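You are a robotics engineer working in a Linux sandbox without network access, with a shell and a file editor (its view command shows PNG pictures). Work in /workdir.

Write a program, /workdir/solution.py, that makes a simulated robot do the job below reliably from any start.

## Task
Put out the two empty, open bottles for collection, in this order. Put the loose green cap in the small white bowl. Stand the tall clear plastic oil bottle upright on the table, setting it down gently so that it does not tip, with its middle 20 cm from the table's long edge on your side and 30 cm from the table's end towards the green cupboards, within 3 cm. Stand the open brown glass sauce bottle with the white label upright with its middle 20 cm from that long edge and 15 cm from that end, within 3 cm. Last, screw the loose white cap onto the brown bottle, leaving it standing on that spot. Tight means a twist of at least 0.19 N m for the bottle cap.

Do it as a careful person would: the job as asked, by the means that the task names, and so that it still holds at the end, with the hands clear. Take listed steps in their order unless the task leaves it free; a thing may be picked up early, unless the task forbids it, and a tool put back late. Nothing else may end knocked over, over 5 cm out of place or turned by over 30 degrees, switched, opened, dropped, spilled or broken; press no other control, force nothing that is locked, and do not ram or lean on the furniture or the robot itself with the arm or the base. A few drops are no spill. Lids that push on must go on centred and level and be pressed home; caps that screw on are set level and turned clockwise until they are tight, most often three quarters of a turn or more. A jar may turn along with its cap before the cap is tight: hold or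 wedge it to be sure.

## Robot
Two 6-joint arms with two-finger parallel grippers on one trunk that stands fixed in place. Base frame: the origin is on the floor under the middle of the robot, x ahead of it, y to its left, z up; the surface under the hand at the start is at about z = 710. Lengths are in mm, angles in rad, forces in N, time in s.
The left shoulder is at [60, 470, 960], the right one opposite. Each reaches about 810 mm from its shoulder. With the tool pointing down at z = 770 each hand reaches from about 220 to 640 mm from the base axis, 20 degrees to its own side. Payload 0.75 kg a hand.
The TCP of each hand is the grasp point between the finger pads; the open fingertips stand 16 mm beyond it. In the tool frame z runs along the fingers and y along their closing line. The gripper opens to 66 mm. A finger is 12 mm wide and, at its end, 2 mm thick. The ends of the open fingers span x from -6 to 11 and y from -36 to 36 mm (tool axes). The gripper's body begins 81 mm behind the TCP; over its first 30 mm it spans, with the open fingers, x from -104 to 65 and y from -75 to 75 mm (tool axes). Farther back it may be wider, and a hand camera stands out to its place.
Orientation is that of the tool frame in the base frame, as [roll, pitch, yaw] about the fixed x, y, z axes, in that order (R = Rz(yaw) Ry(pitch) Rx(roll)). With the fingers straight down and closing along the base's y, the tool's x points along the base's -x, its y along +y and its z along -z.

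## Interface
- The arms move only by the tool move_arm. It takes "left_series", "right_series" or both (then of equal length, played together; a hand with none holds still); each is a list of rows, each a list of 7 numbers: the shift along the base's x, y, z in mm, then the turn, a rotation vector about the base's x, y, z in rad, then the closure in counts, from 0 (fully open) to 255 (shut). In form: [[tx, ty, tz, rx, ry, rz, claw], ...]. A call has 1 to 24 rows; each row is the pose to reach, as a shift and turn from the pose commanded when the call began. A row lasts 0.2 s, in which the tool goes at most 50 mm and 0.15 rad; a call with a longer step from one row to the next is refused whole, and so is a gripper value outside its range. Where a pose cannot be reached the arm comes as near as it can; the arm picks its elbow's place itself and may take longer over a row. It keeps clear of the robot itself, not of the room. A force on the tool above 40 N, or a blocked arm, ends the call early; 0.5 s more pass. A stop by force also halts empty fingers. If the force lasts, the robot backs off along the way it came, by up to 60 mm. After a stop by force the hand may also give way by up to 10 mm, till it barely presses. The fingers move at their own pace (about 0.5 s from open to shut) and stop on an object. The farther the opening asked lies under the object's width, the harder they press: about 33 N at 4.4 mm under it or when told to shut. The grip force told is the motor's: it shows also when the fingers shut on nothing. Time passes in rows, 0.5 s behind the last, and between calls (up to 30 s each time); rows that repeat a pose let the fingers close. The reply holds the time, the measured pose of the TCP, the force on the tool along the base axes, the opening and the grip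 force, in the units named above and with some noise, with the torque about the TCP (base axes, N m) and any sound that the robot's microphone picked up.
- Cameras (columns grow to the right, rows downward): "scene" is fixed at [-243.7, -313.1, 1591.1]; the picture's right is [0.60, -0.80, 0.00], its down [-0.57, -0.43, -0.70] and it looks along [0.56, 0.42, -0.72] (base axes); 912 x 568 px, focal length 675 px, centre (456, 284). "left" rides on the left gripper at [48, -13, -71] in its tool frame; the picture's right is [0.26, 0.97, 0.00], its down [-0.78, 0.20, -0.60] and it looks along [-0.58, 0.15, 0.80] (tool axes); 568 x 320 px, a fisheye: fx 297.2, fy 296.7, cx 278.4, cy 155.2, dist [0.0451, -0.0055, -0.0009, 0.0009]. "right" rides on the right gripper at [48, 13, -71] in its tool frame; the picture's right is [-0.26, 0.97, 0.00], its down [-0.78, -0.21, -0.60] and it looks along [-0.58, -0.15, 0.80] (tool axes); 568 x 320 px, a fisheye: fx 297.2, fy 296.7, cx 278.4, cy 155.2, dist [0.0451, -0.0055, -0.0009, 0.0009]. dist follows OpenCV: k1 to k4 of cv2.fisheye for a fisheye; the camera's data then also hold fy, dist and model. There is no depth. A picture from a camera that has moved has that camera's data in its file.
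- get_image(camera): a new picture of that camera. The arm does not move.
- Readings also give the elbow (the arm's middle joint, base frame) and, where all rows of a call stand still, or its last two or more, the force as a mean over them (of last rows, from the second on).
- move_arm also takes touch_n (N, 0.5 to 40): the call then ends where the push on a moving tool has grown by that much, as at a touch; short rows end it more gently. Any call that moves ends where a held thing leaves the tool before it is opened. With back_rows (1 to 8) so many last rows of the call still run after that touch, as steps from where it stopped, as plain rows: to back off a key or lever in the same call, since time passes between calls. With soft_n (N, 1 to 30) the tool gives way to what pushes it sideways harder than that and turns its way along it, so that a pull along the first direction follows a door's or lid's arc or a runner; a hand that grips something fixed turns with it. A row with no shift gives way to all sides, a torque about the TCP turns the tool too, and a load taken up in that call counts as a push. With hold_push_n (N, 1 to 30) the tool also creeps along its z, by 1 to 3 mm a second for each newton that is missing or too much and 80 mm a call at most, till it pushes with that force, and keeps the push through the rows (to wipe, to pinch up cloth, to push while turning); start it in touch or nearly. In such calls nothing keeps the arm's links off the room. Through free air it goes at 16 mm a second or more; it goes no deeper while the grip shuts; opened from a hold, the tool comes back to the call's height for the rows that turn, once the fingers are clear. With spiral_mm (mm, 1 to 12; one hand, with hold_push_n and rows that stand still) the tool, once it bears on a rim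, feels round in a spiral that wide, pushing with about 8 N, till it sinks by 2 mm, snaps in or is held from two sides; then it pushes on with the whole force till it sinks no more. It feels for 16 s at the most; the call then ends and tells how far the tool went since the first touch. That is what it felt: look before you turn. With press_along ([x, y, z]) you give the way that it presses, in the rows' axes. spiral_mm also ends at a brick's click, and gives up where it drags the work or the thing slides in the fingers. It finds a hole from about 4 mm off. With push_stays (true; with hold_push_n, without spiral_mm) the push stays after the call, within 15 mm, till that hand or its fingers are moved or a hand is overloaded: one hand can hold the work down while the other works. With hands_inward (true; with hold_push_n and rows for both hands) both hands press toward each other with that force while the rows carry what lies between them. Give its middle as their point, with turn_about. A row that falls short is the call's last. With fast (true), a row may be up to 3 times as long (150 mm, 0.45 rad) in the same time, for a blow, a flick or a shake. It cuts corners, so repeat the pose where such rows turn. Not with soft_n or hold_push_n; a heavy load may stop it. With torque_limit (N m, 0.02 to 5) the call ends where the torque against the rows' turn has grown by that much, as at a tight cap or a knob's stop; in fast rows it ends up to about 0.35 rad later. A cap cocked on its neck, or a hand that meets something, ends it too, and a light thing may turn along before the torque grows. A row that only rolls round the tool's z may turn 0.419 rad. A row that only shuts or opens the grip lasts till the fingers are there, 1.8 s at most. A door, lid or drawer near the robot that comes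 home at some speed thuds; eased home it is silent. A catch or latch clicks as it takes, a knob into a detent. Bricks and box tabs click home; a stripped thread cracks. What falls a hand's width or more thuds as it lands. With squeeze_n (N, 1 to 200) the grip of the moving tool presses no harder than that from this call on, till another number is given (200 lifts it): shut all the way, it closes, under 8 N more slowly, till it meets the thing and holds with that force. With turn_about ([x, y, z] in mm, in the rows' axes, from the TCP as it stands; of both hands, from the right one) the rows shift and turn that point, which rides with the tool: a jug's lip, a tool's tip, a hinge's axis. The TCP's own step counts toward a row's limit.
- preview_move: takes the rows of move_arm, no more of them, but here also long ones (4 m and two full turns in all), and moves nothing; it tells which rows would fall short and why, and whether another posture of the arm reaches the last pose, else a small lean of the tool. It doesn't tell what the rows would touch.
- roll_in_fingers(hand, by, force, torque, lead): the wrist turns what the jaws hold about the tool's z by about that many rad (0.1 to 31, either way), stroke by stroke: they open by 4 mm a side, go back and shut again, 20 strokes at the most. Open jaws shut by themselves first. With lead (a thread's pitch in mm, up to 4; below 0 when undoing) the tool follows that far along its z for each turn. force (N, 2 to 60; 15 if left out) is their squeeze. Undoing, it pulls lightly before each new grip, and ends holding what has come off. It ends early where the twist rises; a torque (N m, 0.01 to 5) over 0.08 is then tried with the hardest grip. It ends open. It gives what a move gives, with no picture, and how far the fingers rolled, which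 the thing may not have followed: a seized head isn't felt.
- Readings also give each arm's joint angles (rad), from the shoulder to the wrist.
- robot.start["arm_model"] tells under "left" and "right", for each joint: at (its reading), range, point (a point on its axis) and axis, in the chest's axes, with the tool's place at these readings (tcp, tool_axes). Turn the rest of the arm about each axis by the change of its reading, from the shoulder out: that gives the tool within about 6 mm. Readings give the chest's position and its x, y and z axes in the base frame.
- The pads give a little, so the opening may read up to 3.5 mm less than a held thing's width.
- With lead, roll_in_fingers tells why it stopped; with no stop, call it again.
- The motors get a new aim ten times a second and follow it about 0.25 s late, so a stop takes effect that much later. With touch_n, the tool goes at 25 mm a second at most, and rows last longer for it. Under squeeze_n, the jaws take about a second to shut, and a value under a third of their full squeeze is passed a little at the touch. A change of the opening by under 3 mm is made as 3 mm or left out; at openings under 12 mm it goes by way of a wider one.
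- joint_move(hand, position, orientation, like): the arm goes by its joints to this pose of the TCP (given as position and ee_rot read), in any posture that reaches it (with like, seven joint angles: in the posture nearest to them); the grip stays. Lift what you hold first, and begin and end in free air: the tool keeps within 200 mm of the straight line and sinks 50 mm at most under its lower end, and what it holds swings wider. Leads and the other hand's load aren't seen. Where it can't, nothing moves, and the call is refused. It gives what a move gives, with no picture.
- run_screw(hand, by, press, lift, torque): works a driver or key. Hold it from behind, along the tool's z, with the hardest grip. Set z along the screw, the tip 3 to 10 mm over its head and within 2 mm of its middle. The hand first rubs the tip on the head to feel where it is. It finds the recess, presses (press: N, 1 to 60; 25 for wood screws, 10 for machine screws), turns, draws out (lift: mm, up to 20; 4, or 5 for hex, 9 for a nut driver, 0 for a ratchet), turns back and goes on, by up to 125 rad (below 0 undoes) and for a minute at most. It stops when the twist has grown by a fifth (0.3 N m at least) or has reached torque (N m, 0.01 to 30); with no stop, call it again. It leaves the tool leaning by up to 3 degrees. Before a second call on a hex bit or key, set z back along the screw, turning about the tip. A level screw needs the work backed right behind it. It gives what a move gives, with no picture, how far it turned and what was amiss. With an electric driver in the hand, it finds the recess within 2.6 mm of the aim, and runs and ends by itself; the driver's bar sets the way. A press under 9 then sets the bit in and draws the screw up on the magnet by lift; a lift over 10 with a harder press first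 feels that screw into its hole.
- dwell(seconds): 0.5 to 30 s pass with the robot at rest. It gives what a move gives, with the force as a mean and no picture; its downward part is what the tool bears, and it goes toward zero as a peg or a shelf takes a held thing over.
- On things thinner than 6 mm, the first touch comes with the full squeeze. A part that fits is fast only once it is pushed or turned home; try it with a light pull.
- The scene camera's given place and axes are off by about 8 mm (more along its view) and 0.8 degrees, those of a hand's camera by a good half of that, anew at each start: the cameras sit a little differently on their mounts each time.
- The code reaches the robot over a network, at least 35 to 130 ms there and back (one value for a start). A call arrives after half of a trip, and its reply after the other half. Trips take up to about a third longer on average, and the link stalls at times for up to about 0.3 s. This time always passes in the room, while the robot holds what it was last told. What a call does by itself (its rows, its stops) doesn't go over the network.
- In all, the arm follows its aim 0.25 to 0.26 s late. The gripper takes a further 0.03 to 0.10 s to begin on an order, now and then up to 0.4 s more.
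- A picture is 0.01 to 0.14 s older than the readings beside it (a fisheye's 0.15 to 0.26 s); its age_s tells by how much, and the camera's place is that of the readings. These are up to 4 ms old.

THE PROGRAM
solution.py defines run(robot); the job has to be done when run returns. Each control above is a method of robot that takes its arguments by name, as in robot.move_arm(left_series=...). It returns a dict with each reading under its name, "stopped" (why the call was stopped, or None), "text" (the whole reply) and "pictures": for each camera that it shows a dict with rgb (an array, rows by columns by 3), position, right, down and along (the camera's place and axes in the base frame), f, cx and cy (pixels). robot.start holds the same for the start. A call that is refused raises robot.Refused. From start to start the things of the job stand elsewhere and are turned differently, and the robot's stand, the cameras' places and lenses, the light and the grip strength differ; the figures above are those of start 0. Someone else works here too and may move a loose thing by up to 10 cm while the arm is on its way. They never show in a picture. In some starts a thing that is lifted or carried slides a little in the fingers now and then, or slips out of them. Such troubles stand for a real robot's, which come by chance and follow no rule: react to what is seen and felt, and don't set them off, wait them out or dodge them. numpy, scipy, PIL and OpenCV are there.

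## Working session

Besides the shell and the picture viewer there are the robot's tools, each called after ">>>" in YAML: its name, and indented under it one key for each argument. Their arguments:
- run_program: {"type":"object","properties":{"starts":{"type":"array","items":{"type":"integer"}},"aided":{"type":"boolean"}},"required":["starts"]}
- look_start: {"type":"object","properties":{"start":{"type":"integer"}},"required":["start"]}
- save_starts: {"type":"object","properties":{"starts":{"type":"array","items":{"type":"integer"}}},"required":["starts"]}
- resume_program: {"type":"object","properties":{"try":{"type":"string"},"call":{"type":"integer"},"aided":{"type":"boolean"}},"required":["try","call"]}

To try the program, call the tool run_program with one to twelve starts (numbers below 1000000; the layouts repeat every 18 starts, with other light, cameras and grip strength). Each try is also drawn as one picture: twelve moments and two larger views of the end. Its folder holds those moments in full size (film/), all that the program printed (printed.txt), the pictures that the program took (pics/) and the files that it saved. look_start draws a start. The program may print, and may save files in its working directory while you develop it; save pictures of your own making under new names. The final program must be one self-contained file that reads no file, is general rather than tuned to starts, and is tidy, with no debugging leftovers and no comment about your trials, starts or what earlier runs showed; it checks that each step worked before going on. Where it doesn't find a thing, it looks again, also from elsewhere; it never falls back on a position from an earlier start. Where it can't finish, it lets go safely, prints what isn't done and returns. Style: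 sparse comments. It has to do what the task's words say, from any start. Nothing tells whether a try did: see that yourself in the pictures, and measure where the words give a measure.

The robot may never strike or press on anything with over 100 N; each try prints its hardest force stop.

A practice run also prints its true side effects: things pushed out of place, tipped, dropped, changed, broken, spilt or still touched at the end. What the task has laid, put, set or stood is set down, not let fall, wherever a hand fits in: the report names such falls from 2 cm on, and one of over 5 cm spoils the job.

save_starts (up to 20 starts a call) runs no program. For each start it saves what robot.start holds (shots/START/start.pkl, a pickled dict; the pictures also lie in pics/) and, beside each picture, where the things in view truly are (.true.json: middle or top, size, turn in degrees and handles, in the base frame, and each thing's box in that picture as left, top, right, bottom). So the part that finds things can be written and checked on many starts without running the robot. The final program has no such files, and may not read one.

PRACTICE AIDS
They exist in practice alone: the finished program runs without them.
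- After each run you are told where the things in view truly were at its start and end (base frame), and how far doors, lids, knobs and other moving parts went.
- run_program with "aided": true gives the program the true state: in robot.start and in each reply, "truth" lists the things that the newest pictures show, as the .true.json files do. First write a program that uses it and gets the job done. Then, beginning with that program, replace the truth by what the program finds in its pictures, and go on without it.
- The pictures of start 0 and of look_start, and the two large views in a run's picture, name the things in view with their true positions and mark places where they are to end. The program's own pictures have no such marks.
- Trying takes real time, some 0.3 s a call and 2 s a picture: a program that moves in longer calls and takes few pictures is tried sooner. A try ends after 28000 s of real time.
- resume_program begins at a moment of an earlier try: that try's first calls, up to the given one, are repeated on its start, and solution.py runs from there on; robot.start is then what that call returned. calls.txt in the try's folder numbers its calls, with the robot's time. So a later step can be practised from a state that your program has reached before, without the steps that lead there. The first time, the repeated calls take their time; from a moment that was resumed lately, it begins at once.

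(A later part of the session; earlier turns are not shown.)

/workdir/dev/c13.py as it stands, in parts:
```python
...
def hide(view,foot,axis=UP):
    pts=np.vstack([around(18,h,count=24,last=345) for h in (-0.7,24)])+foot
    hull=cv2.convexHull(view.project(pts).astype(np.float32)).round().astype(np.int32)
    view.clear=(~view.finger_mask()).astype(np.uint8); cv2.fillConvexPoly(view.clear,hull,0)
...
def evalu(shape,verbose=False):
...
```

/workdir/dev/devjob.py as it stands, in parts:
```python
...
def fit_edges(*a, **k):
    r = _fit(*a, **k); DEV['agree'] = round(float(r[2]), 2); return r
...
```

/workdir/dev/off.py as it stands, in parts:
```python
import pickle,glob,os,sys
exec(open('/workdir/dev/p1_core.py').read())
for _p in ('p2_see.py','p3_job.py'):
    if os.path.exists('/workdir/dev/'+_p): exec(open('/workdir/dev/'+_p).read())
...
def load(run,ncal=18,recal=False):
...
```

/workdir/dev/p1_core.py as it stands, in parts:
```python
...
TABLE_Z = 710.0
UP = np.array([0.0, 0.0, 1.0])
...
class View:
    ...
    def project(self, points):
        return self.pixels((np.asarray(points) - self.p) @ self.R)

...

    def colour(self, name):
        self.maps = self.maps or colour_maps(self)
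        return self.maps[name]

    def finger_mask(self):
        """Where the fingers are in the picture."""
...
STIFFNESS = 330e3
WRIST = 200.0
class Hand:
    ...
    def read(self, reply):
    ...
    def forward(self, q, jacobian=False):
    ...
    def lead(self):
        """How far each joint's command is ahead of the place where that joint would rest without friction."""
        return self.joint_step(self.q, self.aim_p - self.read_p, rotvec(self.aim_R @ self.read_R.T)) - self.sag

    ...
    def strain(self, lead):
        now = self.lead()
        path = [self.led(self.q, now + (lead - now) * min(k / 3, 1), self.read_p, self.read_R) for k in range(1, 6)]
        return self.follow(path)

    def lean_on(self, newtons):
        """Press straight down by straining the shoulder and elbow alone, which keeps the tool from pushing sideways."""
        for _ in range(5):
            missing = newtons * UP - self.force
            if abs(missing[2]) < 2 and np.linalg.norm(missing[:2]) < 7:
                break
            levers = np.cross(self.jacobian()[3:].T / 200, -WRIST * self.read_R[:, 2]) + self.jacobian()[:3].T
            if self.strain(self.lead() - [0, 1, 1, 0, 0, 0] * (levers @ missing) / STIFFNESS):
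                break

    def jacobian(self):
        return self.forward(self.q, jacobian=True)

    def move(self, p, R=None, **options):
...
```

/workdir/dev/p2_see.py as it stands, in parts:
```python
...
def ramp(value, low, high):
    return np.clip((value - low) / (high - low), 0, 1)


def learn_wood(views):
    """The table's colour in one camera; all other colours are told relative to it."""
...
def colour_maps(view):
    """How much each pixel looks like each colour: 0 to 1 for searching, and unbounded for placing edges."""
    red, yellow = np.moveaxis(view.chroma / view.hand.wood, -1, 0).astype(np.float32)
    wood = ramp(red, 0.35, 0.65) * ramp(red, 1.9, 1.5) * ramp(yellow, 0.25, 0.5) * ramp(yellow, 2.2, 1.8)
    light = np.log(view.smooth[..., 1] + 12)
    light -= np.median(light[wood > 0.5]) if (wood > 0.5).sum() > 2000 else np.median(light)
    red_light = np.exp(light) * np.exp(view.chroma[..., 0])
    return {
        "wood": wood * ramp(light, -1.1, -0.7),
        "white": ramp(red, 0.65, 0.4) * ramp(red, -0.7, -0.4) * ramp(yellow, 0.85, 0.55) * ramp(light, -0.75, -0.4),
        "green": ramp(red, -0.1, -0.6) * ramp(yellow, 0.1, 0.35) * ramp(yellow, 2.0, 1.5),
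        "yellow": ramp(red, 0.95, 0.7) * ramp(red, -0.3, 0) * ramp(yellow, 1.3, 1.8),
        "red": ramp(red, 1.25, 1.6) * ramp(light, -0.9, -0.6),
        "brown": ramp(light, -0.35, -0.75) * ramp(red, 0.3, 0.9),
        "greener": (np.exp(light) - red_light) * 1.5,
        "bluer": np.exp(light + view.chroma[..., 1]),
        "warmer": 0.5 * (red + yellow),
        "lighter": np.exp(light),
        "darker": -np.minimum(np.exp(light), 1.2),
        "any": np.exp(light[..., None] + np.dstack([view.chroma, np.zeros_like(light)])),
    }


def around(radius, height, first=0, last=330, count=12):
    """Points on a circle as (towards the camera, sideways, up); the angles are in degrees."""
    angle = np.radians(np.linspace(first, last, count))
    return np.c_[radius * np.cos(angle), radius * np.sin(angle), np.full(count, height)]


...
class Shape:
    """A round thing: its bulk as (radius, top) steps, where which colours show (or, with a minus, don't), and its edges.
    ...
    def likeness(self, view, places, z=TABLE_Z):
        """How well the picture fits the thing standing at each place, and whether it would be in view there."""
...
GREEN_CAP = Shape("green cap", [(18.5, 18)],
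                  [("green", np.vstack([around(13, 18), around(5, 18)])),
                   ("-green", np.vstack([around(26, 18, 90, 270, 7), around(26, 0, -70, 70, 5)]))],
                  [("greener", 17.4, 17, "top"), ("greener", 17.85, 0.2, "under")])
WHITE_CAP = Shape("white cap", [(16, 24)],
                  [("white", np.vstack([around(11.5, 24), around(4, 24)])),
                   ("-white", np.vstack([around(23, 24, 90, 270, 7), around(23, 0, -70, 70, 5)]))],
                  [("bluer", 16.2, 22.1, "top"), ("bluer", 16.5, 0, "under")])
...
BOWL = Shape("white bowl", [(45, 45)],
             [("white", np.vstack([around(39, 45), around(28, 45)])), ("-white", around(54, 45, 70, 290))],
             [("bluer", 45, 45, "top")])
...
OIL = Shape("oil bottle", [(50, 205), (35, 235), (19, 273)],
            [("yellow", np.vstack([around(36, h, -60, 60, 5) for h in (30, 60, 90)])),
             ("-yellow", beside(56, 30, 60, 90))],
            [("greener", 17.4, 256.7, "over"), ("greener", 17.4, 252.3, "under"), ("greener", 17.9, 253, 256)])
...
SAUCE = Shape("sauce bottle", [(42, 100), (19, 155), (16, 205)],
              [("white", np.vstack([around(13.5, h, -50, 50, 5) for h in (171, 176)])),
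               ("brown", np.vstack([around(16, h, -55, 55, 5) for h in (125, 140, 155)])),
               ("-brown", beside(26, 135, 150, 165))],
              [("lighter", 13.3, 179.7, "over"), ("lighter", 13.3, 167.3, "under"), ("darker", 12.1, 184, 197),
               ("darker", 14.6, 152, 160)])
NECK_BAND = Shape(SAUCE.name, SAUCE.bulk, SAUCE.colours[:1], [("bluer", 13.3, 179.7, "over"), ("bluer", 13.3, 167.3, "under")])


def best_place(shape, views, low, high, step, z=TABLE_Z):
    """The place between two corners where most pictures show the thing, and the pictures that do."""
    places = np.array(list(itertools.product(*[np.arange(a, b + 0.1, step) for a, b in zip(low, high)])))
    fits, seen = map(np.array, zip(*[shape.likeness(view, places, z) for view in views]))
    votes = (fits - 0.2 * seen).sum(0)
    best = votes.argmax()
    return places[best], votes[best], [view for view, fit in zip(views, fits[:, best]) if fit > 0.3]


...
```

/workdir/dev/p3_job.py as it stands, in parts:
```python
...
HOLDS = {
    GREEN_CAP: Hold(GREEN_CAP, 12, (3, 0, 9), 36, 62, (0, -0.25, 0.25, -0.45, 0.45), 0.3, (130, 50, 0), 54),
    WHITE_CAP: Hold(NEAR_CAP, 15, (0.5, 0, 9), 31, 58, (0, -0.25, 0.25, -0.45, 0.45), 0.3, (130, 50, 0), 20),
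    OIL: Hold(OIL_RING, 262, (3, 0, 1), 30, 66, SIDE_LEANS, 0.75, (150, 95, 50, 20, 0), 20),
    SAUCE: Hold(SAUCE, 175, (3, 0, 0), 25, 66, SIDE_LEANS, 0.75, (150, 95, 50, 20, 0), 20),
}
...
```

```bash
cd /workdir/dev; cat > c14.py <<'E'
from off import *
import collections
NM={'lid':(GREEN_CAP,9),'bottle cap':(WHITE_CAP,12),'sunflower oil bottle':(OIL,136),'fish sauce bottle':(SAUCE,100)}
def held_views(runs):
  for run in runs:
    H,V,T=load(run)
    for h in H.values(): learn_wood([v for v in V[:18] if v.hand is h])
    cur=None
    for i,v in enumerate(V):
        if not 20<v.opening<40: cur=None; continue
        best=None
        for n,(sh,hc) in NM.items():
            if n not in v.truth: continue
            t=v.truth[n]; g=np.array(t['centre'])+[0,0,HOLDS[sh].height-hc]
            if np.linalg.norm(g-v.tool_p)<45 and (best is None or np.linalg.norm(g-v.tool_p)<best[0]): best=(np.linalg.norm(g-v.tool_p),sh,g)
        if not best: continue
        _,sh,g=best; hold=HOLDS[sh]; v.maps=v.clear=None
        if cur is None:
            foot,_,a=fit_edges(hold.looks,[v],v.tool_p+v.tool_R@hold.point-hold.height*UP,(6,6,6))
            cur=(v.tool_R.T@(foot+hold.height*UP-v.tool_p),v.tool_R.T@(g-v.tool_p))
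        slid=v.tool_R.T@(g-v.tool_p)-cur[1]
        yield run,i,v,sh,v.tool_p+v.tool_R@cur[0]-hold.height*UP,slid
if __name__=='__main__':
  D=collections.defaultdict(list)
  for run,i,v,sh,foot,slid in held_views(['019_start%d'%i for i in range(4)]+['020_start%d'%i for i in (0,1,2,4,5,6,7,8)]):
    looks=HOLDS[sh].looks
    like=looks.likeness(v,foot[None,:2],foot[2])[0][0]
    f,_,a=fit_edges(looks,[v],foot,(6,6,6),reach=3)
    like2=looks.likeness(v,f[None,:2],f[2])[0][0]
    D[sh.name].append((like2,a,np.linalg.norm(f-foot)))
    if like2<0.45 or a<0.65 or np.linalg.norm(f-foot)>3 or (np.linalg.norm(slid)>8 and sh is not WHITE_CAP): print(run[2:],i,sh.name,'like %.2f %.2f agree %.2f'%(like,like2,a),'moved',v.tool_R.T@(f-foot),'true',slid,v.opening)
  for k,v in D.items(): print(k,len(v),np.percentile(v,[10,50],axis=0).round(2).tolist())
E
python c14.py | cut -c1-150 | head -70
```

```text
9_start0 73 sauce bottle like 0.84 0.82 agree 0.65 moved [ 0.2  0.  -0.5] true [ 1.4 -0.4 -0.7] 26.6
9_start1 27 green cap like 1.00 1.00 agree 1.00 moved [ 2.8 -0.9 -3.2] true [-0.6  0.5 -0.3] 35.6
9_start1 28 green cap like 1.00 1.00 agree 1.00 moved [ 2.8 -1.  -3. ] true [ 0.5  0.7 -0.3] 35.6
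9_start1 29 green cap like 1.00 1.00 agree 1.00 moved [ 2.6 -0.8 -2.9] true [ 2.7 -1.4  0.7] 35.6
9_start2 61 oil bottle like 0.88 0.77 agree 0.83 moved [ 1.6  0.  -3.1] true [ 0.1 -1.5  0.4] 30.4
0_start1 22 green cap like 1.00 1.00 agree 1.00 moved [ 2.8 -1.  -3.2] true [0.5 0.4 0.6] 35.6
0_start1 23 green cap like 1.00 1.00 agree 1.00 moved [ 2.6 -1.  -2.9] true [ 1.6 -0.1  0.5] 35.6
0_start1 24 green cap like 1.00 1.00 agree 0.97 moved [ 2.7 -1.1 -2.9] true [ 2.4 -0.5  0.4] 35.6
0_start2 25 green cap like 1.00 1.00 agree 0.56 moved [ 0.6 -0.1 -1.9] true [-0.  -0.5 -0.3] 35.2
0_start2 71 white cap like 0.50 0.57 agree 0.30 moved [-1.6  1.5 -1. ] true [ 1.  -1.3 -9.6] 31.0
0_start2 72 sauce bottle like 0.00 0.26 agree 0.20 moved [-0.4 -2.9 -1.4] true [-1.3 -2.3 -8.5] 27.6
0_start4 36 oil bottle like 0.00 0.00 agree 0.21 moved [-0.4  0.9 -1.4] true [15.2 -1.  16.8] 29.0
0_start4 37 oil bottle like 0.00 0.00 agree 0.19 moved [ 1.3 -1.6 -0.3] true [ 5.1 -4.4 25.9] 29.0
0_start5 54 sauce bottle like 0.87 0.83 agree 0.64 moved [ 0.6  0.1 -0.2] true [-0.1 -2.9 -0.4] 27.8
0_start5 55 sauce bottle like 0.90 0.89 agree 0.60 moved [ 0.7 -0.1 -0.4] true [ 0.9 -3.2 -1.5] 27.5
0_start6 22 green cap like 1.00 1.00 agree 1.00 moved [ 4.3 -1.3 -4.4] true [-0.4 -0.4 -0.1] 35.5
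0_start6 23 green cap like 1.00 1.00 agree 1.00 moved [ 4.1 -1.3 -4.1] true [1.9 1.7 0.5] 35.5
0_start6 24 green cap like 1.00 1.00 agree 0.94 moved [ 4.1 -1.3 -3.9] true [5.4 0.6 1.1] 35.5
0_start6 25 green cap like 1.00 1.00 agree 0.97 moved [ 4.2 -1.4 -4.3] true [ 8.5 -2.2  1.9] 35.5
0_start6 69 white cap like 0.43 0.43 agree 0.98 moved [-0.1  0.1  0.2] true [14.8 -9.   0.2] 30.7
0_start6 70 white cap like 0.44 0.44 agree 0.98 moved [-0.1  0.1  0.3] true [15.6 -9.4  0.3] 30.7
0_start6 75 white cap like 0.57 0.57 agree 0.86 moved [-0.3  0.1 -4. ] true [11.9  1.9 -4.2] 30.7
0_start6 76 white cap like 0.57 0.57 agree 0.86 moved [-0.3  0.2 -5.9] true [12.9  1.4 -6.4] 31.1
0_start7 26 green cap like 1.00 1.00 agree 0.63 moved [ 0.9 -0.2 -4. ] true [-3.4 -1.3 -0.4] 35.2
0_start7 53 sauce bottle like 0.86 0.87 agree 0.64 moved [ 0.5 -0.1  2. ] true [-0.  -2.   1.6] 27.6
0_start8 27 green cap like 1.00 1.00 agree 0.69 moved [ 1.  -0.2 -3.4] true [ 3.6  4.  -0.5] 35.3
0_start8 41 oil bottle like 0.89 0.98 agree 1.00 moved [-0.9 -0.4  3. ] true [-3.  -2.8  1.7] 30.4
0_start8 53 sauce bottle like 0.00 0.00 agree 0.40 moved [-6.  -2.5 14.3] true [13.9 -3.4 22.8] 25.1
0_start8 54 sauce bottle like 0.00 0.00 agree 0.31 moved [-2.8  1.   1.2] true [12.7 -5.  23.9] 25.1
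0_start8 69 white cap like 0.56 0.44 agree 0.89 moved [0.2 0.1 1.8] true [ 9.  -3.6  2.4] 30.6
0_start8 72 white cap like 0.57 0.43 agree 0.89 moved [0.3 0.1 1.5] true [ 8.9 -4.6  2.3] 30.6
0_start8 75 white cap like 0.51 0.43 agree 0.88 moved [0.2 0.1 1.8] true [ 8.6 -4.4  2. ] 30.6
0_start8 78 white cap like 0.43 0.43 agree 0.86 moved [0.2 0.2 1.8] true [ 8.8 -3.8  2.4] 30.6
0_start8 81 white cap like 0.43 0.45 agree 0.93 moved [0.1 0.2 2. ] true [ 9.3 -4.4  2.9] 30.6
0_start8 84 white cap like 0.57 0.43 agree 0.86 moved [0.2 0.1 1.7] true [ 8.3 -3.7  2.6] 30.6
green cap 67 [[1.0, 0.78, 0.01], [1.0, 1.0, 0.15]]
oil bottle 53 [[0.84, 0.84, 0.06], [0.91, 0.95, 0.51]]
sauce bottle 56 [[0.77, 0.64, 0.08], [0.85, 0.76, 0.27]]
white cap 135 [[0.55, 0.86, 0.04], [0.71, 0.95, 0.42]]
```

```bash
cd /workdir/dev; cat > c15.py <<'E'
from off import *
import collections
NM={'lid':GREEN_CAP,'bottle cap':WHITE_CAP,'small bowl':BOWL,'sunflower oil bottle':OIL,'fish sauce bottle':SAUCE}
D=collections.defaultdict(list)
def go(tag,H,vs,T):
    c=T['corner']
    for n,sh in NM.items():
        p=T[n][:2]; a,va,sa=best_place(sh,vs,p-9,p+9,3); ag=fit_edges(sh,sa,np.r_[a,710])[2] if sa else 0
        places=np.array(list(itertools.product(np.arange(c[0],c[0]+560,6),np.arange(c[1],c[1]+800,6))))
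        places=places[np.linalg.norm(places-p,axis=1)>45]
        fits,seen=map(np.array,zip(*[sh.likeness(v,places) for v in vs])); votes=(fits-0.2*seen).sum(0); b=votes.argmax()
        sb=[v for v,f in zip(vs,fits[:,b]) if f>0.3]; ab=fit_edges(sh,sb,np.r_[places[b],710])[2] if sb else 0
        D[n].append((va,ag,votes[b],ab))
        if tag.endswith('late') : print(tag,n,'%.1f %.2f other %.1f %.2f'%D[n][-1])
for run in ['018_start%d'%i for i in range(19,28)]+['020_start%d'%i for i in (0,1,2,4,5,6,7,8)]:
    H,V,T=load(run)
    for h in H.values(): learn_wood([v for v in V[:18] if v.hand is h])
    for v in V: v.maps=v.clear=None
    for v in V[:18]:
        for n,t in v.truth.items(): T[n]=np.array(t.get('centre',t.get('top')))
    T['corner']=T['bottle cap'][:2]-[140,60]
    go(run,H,V[:18],T)
    if run=='020_start4':
        for v in V:
            for n,t in v.truth.items(): T[n]=np.array(t.get('centre',t.get('top')))
        go('late',H,V[-18:],T); [D[k].pop() for k in D]
for k,v in D.items():
    v=np.array(v); print(k,'votes',np.sort(v[:,0])[:4],'agree',np.sort(v[:,1])[:3].round(2).tolist(),'other',v[np.argsort(-v[:,2])[:4],2:].round(2).tolist())
E
time python c15.py
```

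```text
late lid 7.9 0.81 other 0.0 0.00
late bottle cap 6.4 0.95 other 4.7 0.60
late small bowl 5.3 0.96 other 2.9 0.26
late sunflower oil bottle -0.5 0.00 other 0.0 0.00
late fish sauce bottle 4.5 0.99 other 0.7 0.20
lid votes [4.  4.6 4.6 4.9] agree [1.0, 1.0, 1.0] other [[0.0, 0.0], [0.0, 0.0], [0.0, 0.0], [0.0, 0.0]]
bottle cap votes [6.4 6.5 7.  7.1] agree [0.84, 0.89, 0.89] other [[5.03, 0.62], [4.89, 0.62], [4.88, 0.59], [4.72, 0.53]]
small bowl votes [4.5 4.7 5.4 5.6] agree [0.88, 0.93, 0.99] other [[4.0, 0.58], [3.73, 0.53], [3.53, 0.58], [3.49, 0.59]]
sunflower oil bottle votes [2.2 2.3 2.8 3. ] agree [0.88, 0.91, 0.91] other [[2.02, 0.11], [2.01, 0.14], [1.98, 0.0], [1.8, 0.0]]
fish sauce bottle votes [3.7 4.7 5.  5.1] agree [0.94, 0.94, 0.96] other [[1.2, 0.34], [1.16, 0.16], [1.16, 0.23], [1.08, 0.12]]
real	1m10.010s
user	1m9.607s
sys	0m2.861s
```

```bash
cd /workdir/dev; cp p3_job.py p3_job_v020.py; cp p2_see.py p2_see_v020.py; cp p1_core.py p1_core_v020.py
python - <<'E'
import re
s=open('p2_see.py').read()
s=s.replace('''NECK_BAND = Shape(SAUCE.name, SAUCE.bulk, SAUCE.colours[:1], [("bluer", 13.3, 179.7, "over"), ("bluer", 13.3, 167.3, "under")])
''','''NECK = Shape(SAUCE.name, SAUCE.bulk,
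             [("pale", around(13.3, 173, -50, 50, 9)),
              ("-pale", np.vstack([around(15, 157, -50, 50, 9), around(12.4, 188, -50, 50, 9)]))],
             [("bluer", 14.05, 167.3, "under"), ("bluer", 12.4, 179.7, "over"), ("darker", 12.55, 200, "under")])
''')
s=s.replace('''    red_light = np.exp(light) * np.exp(view.chroma[..., 0])
''','''    red_light, blue_light = np.exp(light + view.chroma[..., 0]), np.exp(light + view.chroma[..., 1])
''').replace('''        "bluer": np.exp(light + view.chroma[..., 1]),
''','''        "pale": ramp(blue_light / cv2.GaussianBlur(blue_light, (0, 0), 6), 0.9, 1.5),
        "bluer": blue_light,
''')
s=s.replace('''def best_place(shape, views, low, high, step, z=TABLE_Z):''','''def best_place(shape, views, low, high, step, z=TABLE_Z, skip=()):''').replace('''    votes = (fits - 0.2 * seen).sum(0)
''','''    votes = (fits - 0.2 * seen).sum(0)
    for place in skip:
        votes[np.linalg.norm(places - place, axis=1) < 30] = 0
''')
open('p2_see.py','w').write(s)
s=open('p1_core.py').read()
s=s.replace('''    def colour(self, name):''','''    def hide(self, points):
        """Disregard whatever lies behind the solid that these points span."""
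        self.clear = (~self.finger_mask()).astype(np.uint8)
        cv2.fillConvexPoly(self.clear, cv2.convexHull(self.project(points).round().astype(np.int32)), 0)

    def colour(self, name):''')
s=s.replace('''        """Press straight down by straining the shoulder and elbow alone, which keeps the tool from pushing sideways."""
        for _ in range(5):
            missing = newtons * UP - self.force
            if abs(missing[2]) < 2 and np.linalg.norm(missing[:2]) < 7:
                break
            levers = np.cross(self.jacobian()[3:].T / 200, -WRIST * self.read_R[:, 2]) + self.jacobian()[:3].T
            if self.strain(self.lead() - [0, 1, 1, 0, 0, 0] * (levers @ missing) / STIFFNESS):
                break

    def jacobian(self):
        return self.forward(self.q, jacobian=True)
''','''        """Press straight down by straining the shoulder and elbow alone, which keeps the tool from pushing sideways."""
        for _ in range(6):
            missing = newtons * UP - self.force
            if abs(missing[2]) < 2 and np.linalg.norm(missing[:2]) < 7:
                break
            jac = self.forward(self.q, jacobian=True)
            levers = np.cross(jac[3:].T / 200, -WRIST * self.read_R[:, 2]) + jac[:3].T
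            self.strain(self.lead() - [0, 1, 1, 0, 0, 0] * (levers @ missing) / STIFFNESS)
''')
open('p1_core.py','w').write(s)
E
cat > c16.py <<'E'
exec(open('c13.py').read().split("if __name__")[0])
print(evalu(NECK))
out=[]
for run,i,v,foot,c,b,sunk in D:
    guess=np.r_[(b+foot-c)[:2],710+sunk]
    p,votes,seen=best_place(NECK,[v],guess[:2]-20.3,guess[:2]+20,1.5,guess[2])
    p2,v2,_=best_place(NECK,[v],guess[:2]-30.3,guess[:2]+30,1.5,guess[2],skip=[])
    places=np.array(list(itertools.product(np.arange(-30,30,1.5),repeat=2))); places=places[np.linalg.norm(places,axis=1)>6]+guess[:2]
    fit,_=NECK.likeness(v,places,guess[2]); k=fit.argmax()
    f,_,a=fit_edges(NECK,[v],np.r_[p,guess[2]],(10,10,0.3),reach=2.5)
    a2=fit_edges(NECK,[v],np.r_[places[k],guess[2]],(10,10,0.3),reach=2.5)[2]
    out.append((np.linalg.norm((f-guess)[:2]),votes+0.2,a,fit[k],a2))
out=np.array(out); print(np.sort(out,0)[[0,1,2,33,-3,-2,-1]].round(2).tolist())
E
python c16.py
```

```text
66
along -0.01 sd 0.52 across 0.14 sd 0.44 agree 0.99 min 0.81
[[0.06, 0.81, 0.46, 0.38, 0.29], [0.09, 0.85, 0.83, 0.44, 0.33], [0.1, 0.88, 0.83, 0.45, 0.33], [0.59, 0.98, 1.0, 0.8, 0.43], [1.42, 1.0, 1.0, 0.93, 0.6], [1.87, 1.0, 1.0, 0.94, 0.67], [12.9, 1.0, 1.0, 0.94, 0.69]]
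```

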